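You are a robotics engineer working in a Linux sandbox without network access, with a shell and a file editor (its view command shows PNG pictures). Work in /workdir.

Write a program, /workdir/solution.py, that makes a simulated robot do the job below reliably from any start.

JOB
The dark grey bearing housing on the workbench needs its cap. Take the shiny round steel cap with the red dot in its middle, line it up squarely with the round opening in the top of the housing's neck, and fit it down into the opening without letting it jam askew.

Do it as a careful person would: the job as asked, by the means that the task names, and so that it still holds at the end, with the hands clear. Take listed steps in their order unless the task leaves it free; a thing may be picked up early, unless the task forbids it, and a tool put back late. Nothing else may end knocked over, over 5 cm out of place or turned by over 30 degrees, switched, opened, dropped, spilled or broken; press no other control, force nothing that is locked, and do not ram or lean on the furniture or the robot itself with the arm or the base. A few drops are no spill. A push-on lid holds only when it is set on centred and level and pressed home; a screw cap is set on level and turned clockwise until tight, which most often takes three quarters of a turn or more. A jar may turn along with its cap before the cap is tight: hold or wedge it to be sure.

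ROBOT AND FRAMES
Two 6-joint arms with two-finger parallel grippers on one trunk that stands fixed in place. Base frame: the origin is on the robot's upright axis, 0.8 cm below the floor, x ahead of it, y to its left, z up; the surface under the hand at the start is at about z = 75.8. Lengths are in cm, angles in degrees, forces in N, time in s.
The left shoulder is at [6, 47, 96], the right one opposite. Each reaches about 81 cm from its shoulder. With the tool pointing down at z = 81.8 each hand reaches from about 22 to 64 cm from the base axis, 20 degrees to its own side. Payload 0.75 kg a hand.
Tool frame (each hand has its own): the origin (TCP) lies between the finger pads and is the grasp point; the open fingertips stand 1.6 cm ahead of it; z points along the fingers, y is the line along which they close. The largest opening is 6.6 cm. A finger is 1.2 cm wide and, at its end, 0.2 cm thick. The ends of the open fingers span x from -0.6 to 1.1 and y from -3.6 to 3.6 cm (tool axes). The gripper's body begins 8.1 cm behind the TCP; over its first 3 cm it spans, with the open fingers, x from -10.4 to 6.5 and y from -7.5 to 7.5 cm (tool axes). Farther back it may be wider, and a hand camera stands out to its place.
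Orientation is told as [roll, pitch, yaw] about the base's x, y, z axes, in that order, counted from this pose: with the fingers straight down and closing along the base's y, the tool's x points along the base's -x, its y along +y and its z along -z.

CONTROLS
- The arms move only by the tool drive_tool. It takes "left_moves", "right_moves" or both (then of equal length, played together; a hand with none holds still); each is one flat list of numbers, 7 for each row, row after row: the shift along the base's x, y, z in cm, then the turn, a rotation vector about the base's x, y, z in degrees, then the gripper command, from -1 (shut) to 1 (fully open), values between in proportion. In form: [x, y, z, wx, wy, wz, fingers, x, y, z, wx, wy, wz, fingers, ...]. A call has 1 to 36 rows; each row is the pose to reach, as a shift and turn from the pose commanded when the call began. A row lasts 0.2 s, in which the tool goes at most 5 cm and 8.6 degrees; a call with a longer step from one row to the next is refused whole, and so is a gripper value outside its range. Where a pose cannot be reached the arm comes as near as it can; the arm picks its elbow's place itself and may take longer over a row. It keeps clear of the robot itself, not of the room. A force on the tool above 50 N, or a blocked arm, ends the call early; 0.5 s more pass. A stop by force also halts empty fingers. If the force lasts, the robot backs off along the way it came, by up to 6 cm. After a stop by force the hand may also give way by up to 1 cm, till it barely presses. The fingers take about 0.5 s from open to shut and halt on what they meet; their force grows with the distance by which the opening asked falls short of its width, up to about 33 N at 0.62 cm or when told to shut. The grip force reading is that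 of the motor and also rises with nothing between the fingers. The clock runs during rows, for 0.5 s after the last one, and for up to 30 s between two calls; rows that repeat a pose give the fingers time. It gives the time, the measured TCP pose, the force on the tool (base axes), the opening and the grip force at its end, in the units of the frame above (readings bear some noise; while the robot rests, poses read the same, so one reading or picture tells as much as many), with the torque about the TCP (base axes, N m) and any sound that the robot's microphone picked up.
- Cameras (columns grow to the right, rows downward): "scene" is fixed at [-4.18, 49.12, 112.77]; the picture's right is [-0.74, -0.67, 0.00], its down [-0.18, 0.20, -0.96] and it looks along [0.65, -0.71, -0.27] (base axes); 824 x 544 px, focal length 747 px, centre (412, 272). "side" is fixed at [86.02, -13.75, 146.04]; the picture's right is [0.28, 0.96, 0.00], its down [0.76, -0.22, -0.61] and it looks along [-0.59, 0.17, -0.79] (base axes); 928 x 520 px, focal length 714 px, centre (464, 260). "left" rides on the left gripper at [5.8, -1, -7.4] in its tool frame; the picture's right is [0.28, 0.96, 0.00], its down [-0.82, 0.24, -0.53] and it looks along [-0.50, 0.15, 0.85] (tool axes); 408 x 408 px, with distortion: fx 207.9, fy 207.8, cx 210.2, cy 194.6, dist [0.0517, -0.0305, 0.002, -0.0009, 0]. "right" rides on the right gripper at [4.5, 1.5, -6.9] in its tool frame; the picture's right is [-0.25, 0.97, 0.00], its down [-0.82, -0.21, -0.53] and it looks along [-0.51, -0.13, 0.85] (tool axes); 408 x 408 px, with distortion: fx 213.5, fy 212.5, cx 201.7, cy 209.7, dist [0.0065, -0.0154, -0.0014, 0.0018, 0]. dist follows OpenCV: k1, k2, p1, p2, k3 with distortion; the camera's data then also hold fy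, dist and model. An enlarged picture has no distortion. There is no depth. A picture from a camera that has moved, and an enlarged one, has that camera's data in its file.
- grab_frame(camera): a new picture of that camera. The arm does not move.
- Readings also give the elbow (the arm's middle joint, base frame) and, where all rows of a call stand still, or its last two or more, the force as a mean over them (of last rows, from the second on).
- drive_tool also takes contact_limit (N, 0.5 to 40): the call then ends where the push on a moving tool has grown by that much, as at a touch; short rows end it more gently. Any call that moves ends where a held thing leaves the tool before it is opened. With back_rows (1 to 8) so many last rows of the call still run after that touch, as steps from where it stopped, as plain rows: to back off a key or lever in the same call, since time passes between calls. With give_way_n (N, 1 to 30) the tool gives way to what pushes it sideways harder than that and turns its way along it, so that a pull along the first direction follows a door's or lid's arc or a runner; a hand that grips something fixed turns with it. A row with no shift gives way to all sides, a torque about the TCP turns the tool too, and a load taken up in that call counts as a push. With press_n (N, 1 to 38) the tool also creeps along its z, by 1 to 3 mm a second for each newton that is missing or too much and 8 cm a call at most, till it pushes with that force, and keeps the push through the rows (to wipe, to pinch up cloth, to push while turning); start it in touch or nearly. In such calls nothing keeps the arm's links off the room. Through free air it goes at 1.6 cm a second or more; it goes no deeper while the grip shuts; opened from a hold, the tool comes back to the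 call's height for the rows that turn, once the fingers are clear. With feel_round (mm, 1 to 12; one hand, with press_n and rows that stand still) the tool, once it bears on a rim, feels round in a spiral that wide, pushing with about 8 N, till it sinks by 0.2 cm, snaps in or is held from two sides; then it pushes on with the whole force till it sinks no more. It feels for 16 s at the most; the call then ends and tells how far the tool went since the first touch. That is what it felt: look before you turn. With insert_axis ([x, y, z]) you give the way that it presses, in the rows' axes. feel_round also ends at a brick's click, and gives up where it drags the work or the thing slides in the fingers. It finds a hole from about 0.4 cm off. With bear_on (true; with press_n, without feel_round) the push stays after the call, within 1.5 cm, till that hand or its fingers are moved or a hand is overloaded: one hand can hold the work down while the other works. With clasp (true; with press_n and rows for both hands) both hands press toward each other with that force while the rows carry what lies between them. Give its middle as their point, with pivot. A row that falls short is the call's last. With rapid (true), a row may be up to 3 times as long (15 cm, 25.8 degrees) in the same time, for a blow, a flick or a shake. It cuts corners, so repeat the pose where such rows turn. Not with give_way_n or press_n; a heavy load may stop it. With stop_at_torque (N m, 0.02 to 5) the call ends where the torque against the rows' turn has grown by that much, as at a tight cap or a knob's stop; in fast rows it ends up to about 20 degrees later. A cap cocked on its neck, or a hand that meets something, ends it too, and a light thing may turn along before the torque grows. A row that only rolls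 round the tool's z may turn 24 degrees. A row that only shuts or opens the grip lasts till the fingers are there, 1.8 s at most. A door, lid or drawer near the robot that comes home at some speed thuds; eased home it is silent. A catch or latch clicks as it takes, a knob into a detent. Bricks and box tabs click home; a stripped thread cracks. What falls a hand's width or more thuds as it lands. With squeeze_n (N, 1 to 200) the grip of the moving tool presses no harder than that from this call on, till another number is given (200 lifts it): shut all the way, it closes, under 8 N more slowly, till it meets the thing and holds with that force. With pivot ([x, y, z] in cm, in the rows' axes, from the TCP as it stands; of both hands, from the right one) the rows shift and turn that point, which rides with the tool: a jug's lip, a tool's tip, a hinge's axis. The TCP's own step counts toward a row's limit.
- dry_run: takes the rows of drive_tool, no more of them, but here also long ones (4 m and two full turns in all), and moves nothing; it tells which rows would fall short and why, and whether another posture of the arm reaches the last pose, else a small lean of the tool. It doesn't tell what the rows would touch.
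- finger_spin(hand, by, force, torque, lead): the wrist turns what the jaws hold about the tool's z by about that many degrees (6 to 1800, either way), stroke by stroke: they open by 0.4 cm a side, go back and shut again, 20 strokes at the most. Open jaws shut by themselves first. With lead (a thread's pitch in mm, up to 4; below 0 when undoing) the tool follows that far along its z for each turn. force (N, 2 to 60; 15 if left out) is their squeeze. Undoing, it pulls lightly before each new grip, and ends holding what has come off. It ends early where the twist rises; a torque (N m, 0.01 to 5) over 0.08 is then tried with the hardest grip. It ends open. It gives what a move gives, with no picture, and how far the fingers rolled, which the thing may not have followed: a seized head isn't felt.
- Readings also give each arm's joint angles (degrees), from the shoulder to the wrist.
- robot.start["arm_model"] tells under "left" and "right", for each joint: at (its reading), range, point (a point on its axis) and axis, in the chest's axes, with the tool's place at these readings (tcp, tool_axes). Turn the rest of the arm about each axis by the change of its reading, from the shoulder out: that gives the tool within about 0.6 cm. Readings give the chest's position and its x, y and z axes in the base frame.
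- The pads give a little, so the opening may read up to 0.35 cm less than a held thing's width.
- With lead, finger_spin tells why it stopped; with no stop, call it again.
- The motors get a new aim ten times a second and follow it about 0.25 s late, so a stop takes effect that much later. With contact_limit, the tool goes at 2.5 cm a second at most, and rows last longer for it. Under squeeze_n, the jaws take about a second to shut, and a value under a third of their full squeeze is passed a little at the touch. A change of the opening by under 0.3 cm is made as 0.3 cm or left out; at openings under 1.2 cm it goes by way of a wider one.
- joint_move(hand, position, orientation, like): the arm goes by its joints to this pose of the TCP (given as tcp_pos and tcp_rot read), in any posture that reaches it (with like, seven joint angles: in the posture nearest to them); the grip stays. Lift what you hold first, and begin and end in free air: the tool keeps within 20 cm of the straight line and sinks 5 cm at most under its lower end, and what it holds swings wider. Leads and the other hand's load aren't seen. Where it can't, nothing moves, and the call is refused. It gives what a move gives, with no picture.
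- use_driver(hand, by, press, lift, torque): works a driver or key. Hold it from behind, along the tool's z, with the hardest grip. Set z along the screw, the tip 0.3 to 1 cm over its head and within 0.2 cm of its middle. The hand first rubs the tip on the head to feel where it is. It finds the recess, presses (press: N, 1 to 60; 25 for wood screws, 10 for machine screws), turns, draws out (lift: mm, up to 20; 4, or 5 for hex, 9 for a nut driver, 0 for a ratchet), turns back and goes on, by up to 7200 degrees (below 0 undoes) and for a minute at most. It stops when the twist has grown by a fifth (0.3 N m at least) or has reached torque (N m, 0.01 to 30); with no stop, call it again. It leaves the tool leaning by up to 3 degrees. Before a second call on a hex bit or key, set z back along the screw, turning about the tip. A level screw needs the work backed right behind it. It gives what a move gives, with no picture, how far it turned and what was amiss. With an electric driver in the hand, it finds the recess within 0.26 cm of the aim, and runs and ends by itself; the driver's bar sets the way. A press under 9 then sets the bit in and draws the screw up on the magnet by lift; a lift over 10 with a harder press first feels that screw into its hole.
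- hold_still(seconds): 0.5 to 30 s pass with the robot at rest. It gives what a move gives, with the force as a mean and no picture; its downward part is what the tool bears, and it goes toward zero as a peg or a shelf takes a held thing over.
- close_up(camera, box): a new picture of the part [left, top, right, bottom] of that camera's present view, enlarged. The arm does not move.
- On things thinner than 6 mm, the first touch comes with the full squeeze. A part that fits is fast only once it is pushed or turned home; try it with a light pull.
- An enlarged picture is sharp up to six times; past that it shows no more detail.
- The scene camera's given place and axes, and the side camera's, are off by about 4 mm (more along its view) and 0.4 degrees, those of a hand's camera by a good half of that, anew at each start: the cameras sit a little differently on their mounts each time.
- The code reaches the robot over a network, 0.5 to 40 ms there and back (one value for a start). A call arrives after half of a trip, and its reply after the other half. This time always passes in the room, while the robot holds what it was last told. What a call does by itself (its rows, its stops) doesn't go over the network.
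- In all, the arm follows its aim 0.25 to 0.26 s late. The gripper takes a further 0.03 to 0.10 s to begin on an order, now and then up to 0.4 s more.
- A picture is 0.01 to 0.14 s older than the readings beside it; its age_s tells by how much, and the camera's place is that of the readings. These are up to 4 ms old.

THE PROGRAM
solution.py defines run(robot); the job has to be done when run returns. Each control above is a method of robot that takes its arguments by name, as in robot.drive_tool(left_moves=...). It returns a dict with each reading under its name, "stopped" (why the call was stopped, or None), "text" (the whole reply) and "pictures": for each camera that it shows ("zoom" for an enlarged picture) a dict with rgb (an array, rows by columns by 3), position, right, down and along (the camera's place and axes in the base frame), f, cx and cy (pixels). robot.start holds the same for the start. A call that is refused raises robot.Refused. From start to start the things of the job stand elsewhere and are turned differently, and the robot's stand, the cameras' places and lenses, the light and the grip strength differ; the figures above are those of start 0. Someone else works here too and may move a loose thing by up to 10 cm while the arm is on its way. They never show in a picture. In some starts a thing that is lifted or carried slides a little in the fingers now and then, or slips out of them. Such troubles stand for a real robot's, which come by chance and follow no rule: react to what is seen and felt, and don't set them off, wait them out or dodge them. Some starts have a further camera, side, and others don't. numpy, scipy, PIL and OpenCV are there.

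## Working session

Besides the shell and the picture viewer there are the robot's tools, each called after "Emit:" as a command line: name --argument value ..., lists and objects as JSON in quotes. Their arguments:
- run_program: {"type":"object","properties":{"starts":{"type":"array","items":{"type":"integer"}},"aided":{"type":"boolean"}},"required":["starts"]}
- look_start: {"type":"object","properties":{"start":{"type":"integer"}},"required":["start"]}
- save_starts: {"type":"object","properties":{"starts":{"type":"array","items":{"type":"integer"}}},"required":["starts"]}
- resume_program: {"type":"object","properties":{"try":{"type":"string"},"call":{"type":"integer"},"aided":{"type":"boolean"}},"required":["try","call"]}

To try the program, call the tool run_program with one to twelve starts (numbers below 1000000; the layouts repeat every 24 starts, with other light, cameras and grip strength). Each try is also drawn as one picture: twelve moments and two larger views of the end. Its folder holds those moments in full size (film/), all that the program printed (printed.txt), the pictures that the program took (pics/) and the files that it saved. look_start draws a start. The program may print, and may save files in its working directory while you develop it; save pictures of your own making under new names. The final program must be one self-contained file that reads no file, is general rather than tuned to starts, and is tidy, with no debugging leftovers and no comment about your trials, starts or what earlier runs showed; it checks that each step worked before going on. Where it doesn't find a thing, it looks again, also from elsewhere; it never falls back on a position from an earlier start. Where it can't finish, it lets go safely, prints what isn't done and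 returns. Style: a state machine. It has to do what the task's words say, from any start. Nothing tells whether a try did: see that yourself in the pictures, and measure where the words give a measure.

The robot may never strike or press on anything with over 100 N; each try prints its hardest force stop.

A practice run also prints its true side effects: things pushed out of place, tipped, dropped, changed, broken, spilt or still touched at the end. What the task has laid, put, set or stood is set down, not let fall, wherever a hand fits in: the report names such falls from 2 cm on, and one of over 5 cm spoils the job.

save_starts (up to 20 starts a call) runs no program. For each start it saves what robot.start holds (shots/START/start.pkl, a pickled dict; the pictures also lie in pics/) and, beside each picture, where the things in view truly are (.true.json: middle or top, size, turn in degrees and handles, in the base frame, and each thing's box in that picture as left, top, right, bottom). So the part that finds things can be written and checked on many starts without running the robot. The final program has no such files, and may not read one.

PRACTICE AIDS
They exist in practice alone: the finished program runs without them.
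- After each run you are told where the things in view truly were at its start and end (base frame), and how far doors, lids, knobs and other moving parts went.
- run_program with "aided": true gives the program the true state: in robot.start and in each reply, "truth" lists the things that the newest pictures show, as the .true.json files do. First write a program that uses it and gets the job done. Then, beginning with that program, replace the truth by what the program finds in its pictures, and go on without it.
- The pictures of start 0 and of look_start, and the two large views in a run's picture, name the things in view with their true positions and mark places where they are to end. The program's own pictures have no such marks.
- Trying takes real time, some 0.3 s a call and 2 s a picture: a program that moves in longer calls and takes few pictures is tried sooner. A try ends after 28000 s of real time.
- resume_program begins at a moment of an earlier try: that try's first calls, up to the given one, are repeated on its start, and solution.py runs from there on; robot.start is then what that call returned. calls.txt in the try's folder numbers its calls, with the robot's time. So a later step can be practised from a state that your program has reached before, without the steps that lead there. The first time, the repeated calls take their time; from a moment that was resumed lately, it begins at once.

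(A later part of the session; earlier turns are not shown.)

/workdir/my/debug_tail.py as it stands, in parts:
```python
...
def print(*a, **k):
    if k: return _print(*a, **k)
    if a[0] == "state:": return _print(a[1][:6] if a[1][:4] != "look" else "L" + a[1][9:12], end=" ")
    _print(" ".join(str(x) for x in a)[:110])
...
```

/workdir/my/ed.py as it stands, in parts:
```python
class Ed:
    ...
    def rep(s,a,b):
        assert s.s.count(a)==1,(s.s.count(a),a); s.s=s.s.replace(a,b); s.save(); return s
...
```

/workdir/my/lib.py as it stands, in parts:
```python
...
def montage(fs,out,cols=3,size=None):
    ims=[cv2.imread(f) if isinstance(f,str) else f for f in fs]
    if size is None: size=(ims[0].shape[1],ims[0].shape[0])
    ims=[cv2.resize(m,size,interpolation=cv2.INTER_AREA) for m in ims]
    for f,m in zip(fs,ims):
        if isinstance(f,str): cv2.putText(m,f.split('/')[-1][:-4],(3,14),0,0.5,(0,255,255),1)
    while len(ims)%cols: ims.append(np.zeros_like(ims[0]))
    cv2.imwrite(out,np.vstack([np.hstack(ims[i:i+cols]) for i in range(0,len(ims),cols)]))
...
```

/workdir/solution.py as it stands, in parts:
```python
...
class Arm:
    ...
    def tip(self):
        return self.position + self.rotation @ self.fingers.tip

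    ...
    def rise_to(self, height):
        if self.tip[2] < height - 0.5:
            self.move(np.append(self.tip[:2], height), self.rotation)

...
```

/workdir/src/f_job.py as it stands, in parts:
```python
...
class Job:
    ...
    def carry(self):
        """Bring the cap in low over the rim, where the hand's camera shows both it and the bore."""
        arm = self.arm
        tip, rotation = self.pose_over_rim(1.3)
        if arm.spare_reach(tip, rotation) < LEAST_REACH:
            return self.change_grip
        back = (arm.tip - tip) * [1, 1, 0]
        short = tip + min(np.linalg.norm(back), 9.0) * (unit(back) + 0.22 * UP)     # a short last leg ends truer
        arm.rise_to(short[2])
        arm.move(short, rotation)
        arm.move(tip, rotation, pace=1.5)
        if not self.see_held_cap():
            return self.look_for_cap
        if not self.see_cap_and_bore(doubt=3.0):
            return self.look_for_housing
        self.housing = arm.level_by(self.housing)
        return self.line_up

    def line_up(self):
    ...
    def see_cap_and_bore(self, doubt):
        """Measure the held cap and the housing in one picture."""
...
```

Emit:
run_program --starts '[127,151,150,170]' --aided true

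```text
start 127: the program ran to its end; ended at 323 s after 209 calls; force stops 0; side effects: none; picture: runs/066_start127/film.png
truly, at the start (base frame, cm): 
truly, at the end (base frame, cm): 
survey plan choose approa grasp stand_ stradd tip_ov Lcap survey FLIPPED
inspec search plan choose approa grasp stand_ stradd tip_ov Lcap survey plan approa grasp carry line_u insert releas inspec Done: the cap lies level at the bottom of the bore.

start 151: the program ran to its end; ended at 409 s after 328 calls; force stops 0; side effects: none; picture: runs/066_start151/film.png
truly, at the start (base frame, cm): 
truly, at the end (base frame, cm): 
survey plan choose approa grasp stand_ stradd tip_ov Lcap survey FLIPPED
inspec search plan choose approa grasp stand_ stradd tip_ov Lcap survey plan approa grasp carry line_u insert recove carry line_u insert releas inspec Done: the cap lies level at the bottom of the bore.

start 150: the program ran to its end; ended at 426 s after 280 calls; force stops 0; side effects: none; picture: runs/066_start150/film.png
truly, at the start (base frame, cm): steel cap middle [54.0, -11.4, 75.3], turned 95.0 degrees; bearing housing middle [48.4, 9.0, 78.3], turned 95.0 degrees
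truly, at the end (base frame, cm): steel cap middle [48.3, 9.0, 76.9], turned -88.0 degrees; bearing housing bore top [48.4, 9.0, 76.3], turned 95.0 degrees; steel hammer middle [58.1, 38.4, 76.3], turned 137.0 degrees; bearing housing middle [48.4, 9.0, 78.3], turned 95.0 degrees; bent washer middle [61.2, 27.0, 75.0], turned 91.0 degrees; bent washer's raised half middle [61.2, 25.6, 75.0], turned to 0.0 degrees (shut 0.0, open 30.0)
truly, parts that move: bent washer's raised half turns from 0 (shut) to 30 (open) degrees: 0 at the start, 0 to 0 on the way, 0 at the end; combination pliers handle turns from 0 (shut) to 32 (open) degrees: 0 at the start, 0 to 0 on the way, 0 at the end
survey plan choose approa Lcap survey plan choose approa grasp stand_ stradd tip_ov Lcap survey FLIPPED
inspec search plan choose approa grasp stand_ stradd Lcap survey plan approa grasp carry interrupted: stopped in row 5 (left hand): the held thing left the tool; the commanded pose is now the measure
recove Lcap survey inspec search plan approa grasp carry line_u insert releas inspec Done: the cap lies level at the bottom of the bore.

start 170: the program ran to its end; ended at 381 s after 297 calls; force stops 0; side effects: none; picture: runs/066_start170/film.png
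truly, at the start (base frame, cm): steel cap middle [48.2, -8.8, 75.4], turned 88.0 degrees; bearing housing bore top [47.8, 9.4, 76.3], turned 86.0 degrees; bearing housing middle [47.8, 9.4, 78.4], turned 86.0 degrees; steel hammer middle [54.0, 33.6, 76.2], turned 51.0 degrees; bent washer's raised half middle [66.3, 26.6, 75.0], turned to 0.0 degrees (shut 0.0, open 30.0); tied copper hank middle [67.0, 16.1, 75.9], turned -86.0 degrees; bent washer middle [67.2, 27.5, 75.0], turned 44.0 degrees; combination pliers middle [59.5, 2.8, 75.5], turned 92.0 degrees; combination pliers handle middle [61.3, 3.0, 75.5], turned to 0.0 degrees (shut 0.0, open 32.0); long screwdriver middle [58.9, -33.4, 75.8], turned 91.0 degrees; tied copper hank middle [71.0, -5.7, 76.3], turned 98.0 degrees; copper scrap tray middle [75.6, -13.0, 77.7], turned 88.0 degrees
truly, at the end (base frame, cm): steel cap middle [47.8, 9.3, 77.0], turned -59.0 degrees; bearing housing bore top [47.8, 9.4, 76.3], turned 86.0 degrees; bearing housing middle [47.8, 9.4, 78.4], turned 86.0 degrees; steel hammer middle [54.0, 33.6, 76.2], turned 51.0 degrees; long screwdriver middle [58.9, -33.4, 75.8], turned 91.0 degrees
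truly, parts that move: bent washer's raised half turns from 0 (shut) to 30 (open) degrees: 0 at the start, 0 to 0 on the way, 0 at the end; combination pliers handle turns from 0 (shut) to 32 (open) degrees: 0 at the start, 0 to 0 on the way, 0 at the end
survey plan choose approa grasp stand_ stradd tip_ov Lcap survey FLIPPED
inspec search plan choose approa grasp stand_ stradd tip_ov Lcap survey plan approa grasp carry Lhou carry line_u insert line_u insert releas inspec Done: the cap lies level at the bottom of the bore.
```

```bash
cd /workdir && python3 - <<'E'
import glob,re
for pat in ('056','059','06'):
  S=[]
  for f in sorted(glob.glob('runs/%s*/log.txt'%pat)):
    st=None
    for l in open(f):
        if 'STATE' in l: st=l.split()[2]
        m=re.match(r'\S+ bore P.* s([\d.]+)\) (#\d+)',l)
        if m and st=='carry': S.append(m[1]+(' '+f[5:-8]+m[2] if float(m[1])<.45 else ''))
  print(pat,sorted(S))
E
```

```text
056 ['0.47', '0.52', '0.55', '0.55', '0.57', '0.59', '0.60', '0.60', '0.61', '0.64', '0.65', '0.66']
059 ['0.42 059_start152#24', '0.44 059_start152#39', '0.54', '0.55', '0.56', '0.62', '0.62', '0.63', '0.65', '0.66']
06 ['0.21 066_start170#61', '0.49', '0.50', '0.57', '0.58', '0.58', '0.59', '0.59', '0.60', '0.60', '0.63', '0.64', '0.65', '0.65', '0.65', '0.67', '0.67', '0.70']
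```

```bash
cd /workdir && grep -E "#6[1-9]" runs/066_start170/log.txt | grep -E "bore|housing" | cut -c1-110 | head -4; cd my; python3 -c "
from lib import *
montage(['/workdir/runs/066_start170/d061.jpg'],'a.jpg',1,(400,400))"
```

```text
277.2 bore P([46.17  9.61 82.55] [-0.011  0.037  0.999] s0.21) #61
277.2 measure side housing P([71.29 -1.38 80.17] [0.012 0.079 0.997] s0.23) #62
277.2 measure side housing P([47.93 10.12 82.49] [ 0.002 -0.003  1.   ] s0.57) #63
277.2 measure side housing P([ 78.71 -15.03  84.45] [0.011 0.061 0.998] s0.25) #64
```

View /workdir/my/a.jpg

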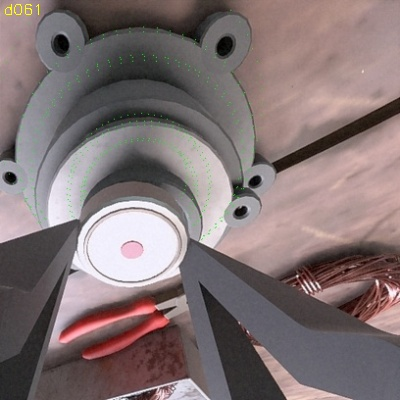

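```bash
cd /workdir/my && python3 - <<'E'
from ed import Ed
Ed('f_job.py').rep('''        if not self.see_cap_and_bore(doubt=3.0):
            return self.look_for_housing
''','''        if not self.see_cap_and_bore(doubt=3.0):
            arm.rise_to(arm.tip[2] + 2.5)       # from higher up, the cap covers less of the bore
            if not self.see_cap_and_bore(doubt=3.0):
                return self.look_for_housing
''')
E
cd /workdir && python3 my/build.py final && awk 'length>120' solution.py; grep -n "trace\|truth\|pickle\|open(\|topple\|pushes" solution.py; md5sum solution.py; cp -r src my/src_067; cp solution.py my/solution_067.py
```

```text
1452 lines
        return self.straddle if self.put_down(middle - rotation @ CAP.middle(self.held), rotation) else self.look_for_cap
4d080d877d012c1e1fa89f68eadc9e68  solution.py
```

Emit:
run_program --starts '[174,175,176,177,178,179,180,181,182,183,184,185]'

```text
start 174: the program ran to its end; ended at 137 s after 127 calls; force stops 0; side effects: none; picture: runs/067_start174/film.png
truly, at the start (base frame, cm): steel cap middle [54.0, -11.4, 75.3], turned 95.0 degrees; bearing housing bore top [48.4, 9.0, 76.3], turned 95.0 degrees; bearing housing middle [48.4, 9.0, 78.3], turned 95.0 degrees; combination pliers middle [61.8, 0.1, 75.4], turned 82.0 degrees; bent washer's raised half middle [61.2, 25.6, 75.0], turned to 0.0 degrees (shut 0.0, open 30.0); bent washer middle [61.2, 27.0, 75.0], turned 91.0 degrees; combination pliers handle middle [63.5, 0.0, 75.4], turned to 0.0 degrees (shut 0.0, open 32.0)
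truly, at the end (base frame, cm): steel cap middle [48.4, 9.0, 76.9], turned 136.0 degrees; bearing housing bore top [48.4, 9.0, 76.3], turned 95.0 degrees; bearing housing middle [48.4, 9.0, 78.3], turned 95.0 degrees; steel hammer middle [58.1, 38.4, 76.3], turned 137.0 degrees; bent washer's raised half middle [61.2, 25.6, 75.0], turned to 0.0 degrees (shut 0.0, open 30.0)
truly, parts that move: bent washer's raised half turns from 0 (shut) to 30 (open) degrees: 0 at the start, 0 to 0 on the way, 0 at the end; combination pliers handle turns from 0 (shut) to 32 (open) degrees: 0 at the start, 0 to 0 on the way, 0 at the end
state: survey
state: plan
state: choose_spot
state: approach
state: grasp
state: set_down
state: plan
state: approach
state: grasp
state: carry
state: line_up
state: insert
state: line_up
state: insert
state: release
state: inspect
Done: the cap lies level at the bottom of the bore.

start 175: the program ran to its end; ended at 149 s after 142 calls; force stops 0; side effects: none; picture: runs/067_start175/film.png
truly, at the start (base frame, cm): 
truly, at the end (base frame, cm): steel cap middle [39.1, 16.5, 78.0], turned 120.0 degrees; bearing housing bore top [39.1, 16.5, 77.3], turned 95.0 degrees; bearing housing middle [39.1, 16.5, 79.4], turned 95.0 degrees; long screwdriver middle [49.7, -31.0, 76.8], turned 83.0 degrees; bent washer's raised half middle [50.5, 35.3, 76.0], turned to 0.0 degrees (shut 0.0, open 30.0); bent washer middle [50.3, 36.7, 76.0], turned 96.0 degrees; combination pliers middle [53.3, 14.3, 76.5], turned 80.0 degrees; combination pliers handle middle [55.1, 14.1, 76.5], turned to 0.0 degrees (shut 0.0, open 32.0); scrap scale tare button middle [61.2, -44.7, 77.7], slid to -0.0 (shut 0.0, open 0.2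)
truly, parts that move: combination pliers handle turns from 0 (shut) to 32 (open) degrees: 0 at the start, 0 to 0 on the way, 0 at the end; bent washer's raised half turns from 0 (shut) to 30 (open) degrees: 0 at the start, 0 to 0 on the way, 0 at the end; scrap scale tare button slides from 0 (shut) to 2 (open) mm: -0 at the start, -0 to -0 on the way, -0 at the end
state: survey
state: plan
state: approach
interrupted: the hand rests on something
state: recover
state: look_for_cap
state: survey
state: plan
state: choose_spot
state: approach
state: grasp
state: set_down
state: plan
state: approach
state: grasp
state: carry
state: line_up
state: insert
state: release
state: inspect
Done: the cap lies level at the bottom of the bore.

start 176: the program ran to its end; ended at 127 s after 121 calls; force stops 0; side effects: none; picture: runs/067_start176/film.png
truly, at the start (base frame, cm): steel cap middle [45.1, -12.2, 75.0], turned 94.0 degrees; bearing housing middle [42.9, 8.1, 78.0], turned 88.0 degrees; combination pliers middle [55.6, 3.0, 75.1], turned 84.0 degrees; combination pliers handle middle [57.4, 2.9, 75.1], turned to 0.0 degrees (shut 0.0, open 32.0); long screwdriver middle [51.2, -39.2, 75.4], turned 96.0 degrees; tied copper hank middle [67.7, -6.0, 75.8], turned 103.0 degrees; bent washer's raised half middle [62.9, 23.5, 74.6], turned to 0.0 degrees (shut 0.0, open 30.0); bent washer middle [63.0, 24.9, 74.6], turned 88.0 degrees; copper scrap tray middle [73.2, -12.7, 77.2], turned 93.0 degrees
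truly, at the end (base frame, cm): steel cap middle [42.8, 8.2, 76.6], turned 125.0 degrees; bearing housing bore top [42.8, 8.2, 75.9], turned 87.0 degrees; bearing housing middle [42.8, 8.2, 78.0], turned 87.0 degrees; long screwdriver middle [51.2, -39.2, 75.4], turned 96.0 degrees; steel hammer middle [52.7, 35.9, 75.7], turned 50.0 degrees
truly, parts that move: combination pliers handle turns from 0 (shut) to 32 (open) degrees: 0 at the start, 0 to 0 on the way, 0 at the end; bent washer's raised half turns from 0 (shut) to 30 (open) degrees: 0 at the start, 0 to 0 on the way, 0 at the end
state: survey
state: plan
state: choose_spot
state: approach
state: grasp
state: set_down
state: plan
state: approach
state: look_for_cap
state: survey
state: plan
state: approach
state: grasp
state: carry
state: line_up
state: insert
state: release
state: inspect
Done: the cap lies level at the bottom of the bore.

start 177: the program ran to its end; ended at 105 s after 91 calls; force stops 0; side effects: none; picture: runs/067_start177/film.png
truly, at the start (base frame, cm): steel cap middle [45.4, -16.7, 76.3], turned 92.0 degrees; bearing housing bore top [44.1, 3.7, 77.2], turned 86.0 degrees; bearing housing middle [44.1, 3.7, 79.3], turned 86.0 degrees; combination pliers middle [56.2, -2.3, 76.4], turned 95.0 degrees; combination pliers handle middle [58.0, -2.0, 76.4], turned to 0.0 degrees (shut 0.0, open 32.0); bent washer's raised half middle [62.3, 24.3, 75.9], turned to 0.0 degrees (shut 0.0, open 30.0); bent washer middle [62.2, 25.7, 75.9], turned 95.0 degrees; steel hammer middle [53.7, 29.0, 77.2], turned 49.0 degrees; tied copper hank middle [68.1, -10.3, 77.1], turned 101.0 degrees; long screwdriver middle [53.3, -45.6, 76.7], turned 99.0 degrees
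truly, at the end (base frame, cm): steel cap middle [44.0, 3.8, 77.9], turned 105.0 degrees; bearing housing bore top [44.0, 3.8, 77.2], turned 86.0 degrees; bearing housing middle [44.0, 3.8, 79.3], turned 86.0 degrees; steel hammer middle [53.7, 29.0, 77.2], turned 49.0 degrees; bent washer middle [62.2, 25.7, 75.9], turned 95.0 degrees; bent washer's raised half middle [62.3, 24.3, 75.9], turned to 0.0 degrees (shut 0.0, open 30.0); long screwdriver middle [53.3, -45.6, 76.7], turned 99.0 degrees
truly, parts that move: combination pliers handle turns from 0 (shut) to 32 (open) degrees: 0 at the start, 0 to 0 on the way, 0 at the end; bent washer's raised half turns from 0 (shut) to 30 (open) degrees: 0 at the start, 0 to 0 on the way, 0 at the end; scrap scale tare button slides from 0 (shut) to 2 (open) mm: -0 at the start, -0 to -0 on the way, -0 at the end
state: survey
state: plan
state: approach
state: grasp
state: carry
state: line_up
state: insert
state: line_up
state: insert
state: release
state: inspect
Done: the cap lies level at the bottom of the bore.

start 178: the program ran to its end; ended at 60 s after 54 calls; force stops 0; side effects: none; picture: runs/067_start178/film.png
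truly, at the start (base frame, cm): steel cap middle [44.4, 3.1, 76.0], turned 94.0 degrees; bearing housing bore top [41.2, 22.1, 77.0], turned 90.0 degrees; bearing housing middle [41.2, 22.1, 79.0], turned 90.0 degrees; combination pliers middle [54.0, 20.6, 76.1], turned 87.0 degrees; combination pliers handle middle [55.8, 20.6, 76.1], turned to 0.0 degrees (shut 0.0, open 32.0); bent washer middle [60.7, 41.0, 75.6], turned 146.0 degrees; bent washer's raised half middle [61.8, 40.2, 75.6], turned to 0.0 degrees (shut 0.0, open 30.0); steel hammer middle [55.0, 47.5, 76.9], turned 87.0 degrees; tied copper hank middle [67.0, 31.6, 76.4], turned 114.0 degrees; tied copper hank middle [67.1, 9.4, 76.8], turned 105.0 degrees
truly, at the end (base frame, cm): steel cap middle [41.2, 22.1, 77.6], turned 89.0 degrees; bearing housing bore top [41.2, 22.1, 77.0], turned 90.0 degrees; bearing housing middle [41.2, 22.1, 79.0], turned 90.0 degrees; combination pliers middle [54.0, 20.6, 76.1], turned 87.0 degrees; combination pliers handle middle [55.8, 20.6, 76.1], turned to 0.0 degrees (shut 0.0, open 32.0); long screwdriver middle [57.0, -28.1, 76.4], turned 116.0 degrees; steel hammer middle [55.0, 47.5, 76.9], turned 87.0 degrees; tied copper hank middle [67.0, 31.6, 76.4], turned 114.0 degrees
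truly, parts that move: combination pliers handle turns from 0 (shut) to 32 (open) degrees: 0 at the start, 0 to 0 on the way, 0 at the end; bent washer's raised half turns from 0 (shut) to 30 (open) degrees: 0 at the start, 0 to 0 on the way, 0 at the end
state: survey
state: plan
state: approach
state: grasp
state: carry
state: line_up
state: insert
state: release
state: inspect
Done: the cap lies level at the bottom of the bore.

start 179: the program ran to its end; ended at 174 s after 183 calls; force stops 0; side effects: none; picture: runs/067_start179/film.png
truly, at the start (base frame, cm): steel cap middle [45.4, -10.7, 76.2], turned 90.0 degrees; bearing housing bore top [42.0, 8.0, 77.1], turned 91.0 degrees; bearing housing middle [42.0, 8.0, 79.2], turned 91.0 degrees; steel hammer middle [51.8, 27.2, 77.1], turned 108.0 degrees; combination pliers middle [53.0, 2.7, 76.3], turned 71.0 degrees; combination pliers handle middle [54.7, 2.2, 76.3], turned to 0.0 degrees (shut 0.0, open 32.0); bent washer middle [63.8, 29.6, 75.8], turned 125.0 degrees; bent washer's raised half middle [64.6, 28.5, 75.8], turned to 0.0 degrees (shut 0.0, open 30.0); tied copper hank middle [70.6, 13.6, 76.6], turned 108.0 degrees; tied copper hank middle [67.7, -6.6, 76.9], turned 99.0 degrees; long screwdriver middle [54.1, -36.3, 76.6], turned 82.0 degrees
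truly, at the end (base frame, cm): steel cap middle [41.9, 8.0, 77.8], turned 121.0 degrees; bearing housing bore top [42.0, 8.1, 77.1], turned 91.0 degrees; steel hammer middle [51.8, 27.2, 77.1], turned 108.0 degrees; bearing housing middle [42.0, 8.1, 79.2], turned 91.0 degrees; long screwdriver middle [54.1, -36.3, 76.6], turned 82.0 degrees; bent washer middle [63.8, 29.6, 75.8], turned 125.0 degrees; combination pliers middle [53.0, 2.7, 76.3], turned 71.0 degrees; bent washer's raised half middle [64.6, 28.5, 75.8], turned to 0.0 degrees (shut 0.0, open 30.0); combination pliers handle middle [54.7, 2.2, 76.3], turned to 0.0 degrees (shut 0.0, open 32.0)
truly, parts that move: combination pliers handle turns from 0 (shut) to 32 (open) degrees: 0 at the start, 0 to 0 on the way, 0 at the end; bent washer's raised half turns from 0 (shut) to 30 (open) degrees: 0 at the start, 0 to 0 on the way, 0 at the end
state: survey
state: plan
state: choose_spot
state: approach
state: grasp
state: set_down
state: plan
state: approach
state: look_for_cap
state: survey
state: plan
state: approach
state: grasp
state: carry
state: line_up
state: insert
state: release
state: inspect
Done: the cap lies level at the bottom of the bore.

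start 180: the program ran to its end; ended at 151 s after 154 calls; force stops 0; side effects: none; picture: runs/067_start180/film.png
truly, at the start (base frame, cm): steel cap middle [50.1, -7.3, 75.4], turned 88.0 degrees; bearing housing bore top [48.0, 12.9, 76.4], turned 84.0 degrees; bearing housing middle [48.0, 12.9, 78.4], turned 84.0 degrees; combination pliers middle [60.1, 7.9, 75.5], turned 57.0 degrees; combination pliers handle middle [61.6, 7.0, 75.5], turned to 0.0 degrees (shut 0.0, open 32.0)
truly, at the end (base frame, cm): steel cap middle [47.9, 12.9, 77.0], turned 100.0 degrees; bearing housing bore top [48.0, 12.9, 76.4], turned 84.0 degrees; bearing housing middle [48.0, 12.9, 78.4], turned 84.0 degrees; long screwdriver middle [53.1, -36.4, 75.8], turned 97.0 degrees
truly, parts that move: combination pliers handle turns from 0 (shut) to 32 (open) degrees: 0 at the start, 0 to 0 on the way, 0 at the end; bent washer's raised half turns from 0 (shut) to 30 (open) degrees: 0 at the start, 0 to 0 on the way, 0 at the end
state: survey
state: plan
state: choose_spot
state: approach
state: look_for_cap
state: survey
state: plan
state: approach
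state: grasp
state: carry
state: line_up
state: insert
state: release
state: inspect
Done: the cap lies level at the bottom of the bore.

start 181: the program ran to its end; ended at 127 s after 121 calls; force stops 0; side effects: none; picture: runs/067_start181/film.png
truly, at the start (base frame, cm): steel cap middle [44.5, -7.2, 75.3], turned 90.0 degrees; bearing housing bore top [44.7, 10.8, 76.2], turned 86.0 degrees; bearing housing middle [44.7, 10.8, 78.3], turned 86.0 degrees; combination pliers middle [56.5, 7.1, 75.4], turned 73.0 degrees; combination pliers handle middle [58.3, 6.7, 75.4], turned to 0.0 degrees (shut 0.0, open 32.0); bent washer middle [58.3, 26.1, 74.9], turned 125.0 degrees; bent washer's raised half middle [59.1, 25.0, 74.9], turned to 0.0 degrees (shut 0.0, open 30.0); tied copper hank middle [66.7, -4.7, 76.1], turned 94.0 degrees; copper scrap tray middle [70.6, -12.0, 77.3], turned 84.0 degrees
truly, at the end (base frame, cm): steel cap middle [44.6, 10.9, 76.9], turned 121.0 degrees; bearing housing bore top [44.7, 10.8, 76.2], turned 86.0 degrees; bearing housing middle [44.7, 10.8, 78.3], turned 86.0 degrees; bent washer middle [58.3, 26.1, 74.9], turned 125.0 degrees; long screwdriver middle [49.1, -41.0, 75.7], turned 117.0 degrees; bent washer's raised half middle [59.1, 25.0, 74.9], turned to 0.0 degrees (shut 0.0, open 30.0); combination pliers middle [56.5, 7.1, 75.4], turned 73.0 degrees; steel hammer middle [57.4, 39.3, 76.2], turned 63.0 degrees; scrap scale tare button middle [61.9, -46.2, 76.6], slid to -0.0 (shut 0.0, open 0.2)
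truly, parts that move: combination pliers handle turns from 0 (shut) to 32 (open) degrees: 0 at the start, 0 to 0 on the way, 0 at the end; bent washer's raised half turns from 0 (shut) to 30 (open) degrees: 0 at the start, 0 to 0 on the way, 0 at the end; scrap scale tare button slides from 0 (shut) to 2 (open) mm: -0 at the start, -0 to -0 on the way, -0 at the end
state: survey
state: plan
state: choose_spot
state: approach
state: grasp
state: set_down
state: plan
state: approach
state: grasp
state: carry
state: line_up
state: insert
state: line_up
state: insert
state: release
state: inspect
Done: the cap lies level at the bottom of the bore.

start 182: the program ran to its end; ended at 83 s after 63 calls; force stops 0; side effects: none; picture: runs/067_start182/film.png
truly, at the start (base frame, cm): steel cap middle [46.1, -18.0, 76.0], turned 83.0 degrees; bearing housing bore top [46.8, 1.9, 76.9], turned 87.0 degrees; bearing housing middle [46.8, 1.9, 79.0], turned 87.0 degrees; bent washer's raised half middle [58.5, 14.8, 75.6], turned to 0.0 degrees (shut 0.0, open 30.0); bent washer middle [59.6, 15.6, 75.6], turned 37.0 degrees; combination pliers middle [58.4, -4.9, 76.1], turned 93.0 degrees; combination pliers handle middle [60.1, -4.7, 76.1], turned to 0.0 degrees (shut 0.0, open 32.0); steel hammer middle [51.2, 27.5, 76.9], turned 57.0 degrees
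truly, at the end (base frame, cm): steel cap middle [46.8, 1.9, 77.6], turned 98.0 degrees; bearing housing bore top [46.8, 1.9, 76.9], turned 87.0 degrees; steel hammer middle [51.2, 27.5, 76.9], turned 57.0 degrees; long screwdriver middle [51.7, -46.5, 76.4], turned 65.0 degrees; bearing housing middle [46.8, 1.9, 79.0], turned 87.0 degrees; bent washer's raised half middle [58.5, 14.8, 75.6], turned to 0.0 degrees (shut 0.0, open 30.0); bent washer middle [59.6, 15.6, 75.6], turned 37.0 degrees; combination pliers middle [58.4, -4.9, 76.1], turned 93.0 degrees
truly, parts that move: bent washer's raised half turns from 0 (shut) to 30 (open) degrees: 0 at the start, 0 to 0 on the way, 0 at the end; combination pliers handle turns from 0 (shut) to 32 (open) degrees: 0 at the start, 0 to 0 on the way, 0 at the end
state: survey
state: plan
state: approach
state: grasp
state: carry
state: line_up
state: insert
state: release
state: inspect
Done: the cap lies level at the bottom of the bore.

start 183: the program ran to its end; ended at 115 s after 101 calls; force stops 0; side effects: none; picture: runs/067_start183/film.png
truly, at the start (base frame, cm): steel cap middle [46.5, -12.1, 76.2], turned 85.0 degrees; bearing housing bore top [44.6, 9.6, 77.2], turned 88.0 degrees; bearing housing middle [44.6, 9.6, 79.2], turned 88.0 degrees; combination pliers middle [53.7, 0.2, 76.3], turned 76.0 degrees; combination pliers handle middle [55.4, -0.2, 76.3], turned to 0.0 degrees (shut 0.0, open 32.0); tied copper hank middle [70.1, -5.7, 77.0], turned 99.0 degrees; bent washer's raised half middle [62.3, 26.9, 75.9], turned to 0.0 degrees (shut 0.0, open 30.0)
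truly, at the end (base frame, cm): steel cap middle [44.6, 9.6, 77.8], turned 123.0 degrees; bearing housing bore top [44.6, 9.6, 77.2], turned 88.0 degrees; bearing housing middle [44.6, 9.6, 79.2], turned 88.0 degrees; steel hammer middle [52.5, 32.1, 77.0], turned 58.0 degrees; long screwdriver middle [53.5, -38.8, 76.6], turned 95.0 degrees; bent washer's raised half middle [62.3, 26.9, 75.9], turned to 0.0 degrees (shut 0.0, open 30.0); bent washer middle [63.2, 28.0, 75.9], turned 52.0 degrees; combination pliers middle [53.7, 0.2, 76.3], turned 76.0 degrees
truly, parts that move: combination pliers handle turns from 0 (shut) to 32 (open) degrees: 0 at the start, 0 to 0 on the way, 0 at the end; bent washer's raised half turns from 0 (shut) to 30 (open) degrees: 0 at the start, 0 to 0 on the way, 0 at the end
state: survey
state: plan
state: choose_spot
state: approach
state: grasp
state: set_down
state: plan
state: approach
state: grasp
state: carry
state: line_up
state: insert
state: release
state: inspect
Done: the cap lies level at the bottom of the bore.

start 184: the program ran to its end; ended at 222 s after 247 calls; force stops 0; side effects: none; picture: runs/067_start184/film.png
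truly, at the start (base frame, cm): steel cap middle [34.7, -15.4, 76.2], turned 89.0 degrees; bearing housing bore top [33.0, 5.2, 77.2], turned 89.0 degrees; bearing housing middle [33.0, 5.2, 79.2], turned 89.0 degrees; combination pliers middle [45.8, 1.7, 76.4], turned 74.0 degrees; combination pliers handle middle [47.6, 1.3, 76.4], turned to 0.0 degrees (shut 0.0, open 32.0); tied copper hank middle [57.6, -8.7, 77.0], turned 103.0 degrees; copper scrap tray middle [62.8, -15.8, 78.4], turned 93.0 degrees; long screwdriver middle [41.0, -41.2, 76.6], turned 111.0 degrees; bent washer's raised half middle [48.2, 26.0, 75.9], turned to 0.0 degrees (shut 0.0, open 30.0); tied copper hank middle [57.8, 11.8, 76.7], turned 89.0 degrees; tied copper hank middle [67.0, -23.9, 77.0], turned 168.0 degrees; bent washer middle [49.0, 27.1, 75.9], turned 57.0 degrees; steel hammer middle [39.2, 29.1, 77.0], turned 104.0 degrees
truly, at the end (base frame, cm): steel cap middle [33.0, 5.2, 77.8], turned 150.0 degrees; bearing housing bore top [33.0, 5.2, 77.2], turned 89.0 degrees; steel hammer middle [39.2, 29.1, 77.0], turned 104.0 degrees; bent washer's raised half middle [48.2, 26.0, 75.9], turned to 0.0 degrees (shut 0.0, open 30.0); bent washer middle [49.0, 27.1, 75.9], turned 57.0 degrees; bearing housing middle [33.0, 5.2, 79.2], turned 89.0 degrees; long screwdriver middle [41.0, -41.2, 76.6], turned 111.0 degrees; combination pliers middle [45.8, 1.7, 76.4], turned 74.0 degrees; tied copper hank middle [57.8, 11.8, 76.7], turned 89.0 degrees; combination pliers handle middle [47.6, 1.3, 76.4], turned to 0.0 degrees (shut 0.0, open 32.0); tied copper hank middle [57.6, -8.7, 77.0], turned 103.0 degrees; copper scrap tray middle [62.8, -15.8, 78.4], turned 93.0 degrees
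truly, parts that move: combination pliers handle turns from 0 (shut) to 32 (open) degrees: 0 at the start, 0 to 0 on the way, 0 at the end; bent washer's raised half turns from 0 (shut) to 30 (open) degrees: 0 at the start, 0 to 0 on the way, 0 at the end
state: survey
state: plan
state: approach
state: look_for_cap
state: survey
state: plan
state: approach
state: grasp
state: carry
state: line_up
state: insert
state: recover
state: carry
state: line_up
state: insert
state: release
state: inspect
Done: the cap lies level at the bottom of the bore.

start 185: the program ran to its end; ended at 168 s after 160 calls; force stops 0; side effects: none; picture: runs/067_start185/film.png
truly, at the start (base frame, cm): steel cap middle [48.3, -12.9, 76.3], turned 90.0 degrees; bearing housing middle [49.4, 7.9, 79.3], turned 78.0 degrees; combination pliers middle [60.7, 0.9, 76.4], turned 75.0 degrees; combination pliers handle middle [62.4, 0.5, 76.4], turned to 0.0 degrees (shut 0.0, open 32.0)
truly, at the end (base frame, cm): steel cap middle [49.3, 7.9, 77.9], turned 125.0 degrees; bearing housing bore top [49.4, 7.9, 77.2], turned 78.0 degrees; long screwdriver middle [52.6, -40.9, 76.7], turned 76.0 degrees; bearing housing middle [49.4, 7.9, 79.3], turned 78.0 degrees; steel hammer middle [58.0, 32.2, 77.3], turned 89.0 degrees
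truly, parts that move: combination pliers handle turns from 0 (shut) to 32 (open) degrees: 0 at the start, 0 to 0 on the way, 0 at the end; bent washer's raised half turns from 0 (shut) to 30 (open) degrees: 0 at the start, 0 to 0 on the way, 0 at the end; scrap scale tare button slides from 0 (shut) to 2 (open) mm: -0 at the start, -0 to -0 on the way, -0 at the end
state: survey
state: plan
state: choose_spot
state: approach
state: grasp
state: set_down
state: plan
state: approach
state: grasp
state: carry
state: line_up
state: insert
state: release
state: inspect
Done: the cap lies level at the bottom of the bore.
```

```bash
cd /workdir && md5sum solution.py my/solution_067.py && awk 'length>120{print FILENAME": "FNR": "length}' solution.py && ls runs | tail -15 && cat runs/067_start175/printed.txt && head -40 runs/067_start175/calls.txt
```

```text
4d080d877d012c1e1fa89f68eadc9e68  solution.py
4d080d877d012c1e1fa89f68eadc9e68  my/solution_067.py
solution.py: 1069: 121
066_start150
066_start151
066_start170
067_start174
067_start175
067_start176
067_start177
067_start178
067_start179
067_start180
067_start181
067_start182
067_start183
067_start184
067_start185
state: survey
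state: plan
state: approach
interrupted: the hand rests on something
state: recover
state: look_for_cap
state: survey
state: plan
state: choose_spot
state: approach
state: grasp
state: set_down
state: plan
state: approach
state: grasp
state: carry
state: line_up
state: insert
state: release
state: inspect
Done: the cap lies level at the bottom of the bore.
1 0.5 s grab_frame
2 0.7 s close_up
3 1.4 s grab_frame
4 1.5 s close_up
5 7.3 s drive_tool
6 12.0 s drive_tool
7 12.0 s close_up
8 12.7 s close_up
9 13.1 s grab_frame
10 15.3 s drive_tool
11 15.3 s close_up
12 17.4 s drive_tool
13 17.4 s close_up
14 19.7 s drive_tool
15 21.3 s drive_tool
16 23.0 s drive_tool
17 23.1 s grab_frame
18 23.3 s close_up
19 24.0 s grab_frame
20 24.1 s close_up
21 25.8 s drive_tool
22 30.9 s drive_tool
23 34.7 s drive_tool
24 34.7 s close_up
25 35.1 s grab_frame
26 38.0 s drive_tool
27 38.1 s close_up
28 38.7 s close_up
29 39.1 s grab_frame
30 41.6 s drive_tool
31 41.6 s close_up
32 43.5 s drive_tool
33 43.5 s close_up
34 44.5 s drive_tool
35 45.4 s drive_tool
36 45.4 s close_up
37 46.5 s drive_tool
38 46.5 s close_up
39 47.9 s drive_tool
40 49.5 s drive_tool
```

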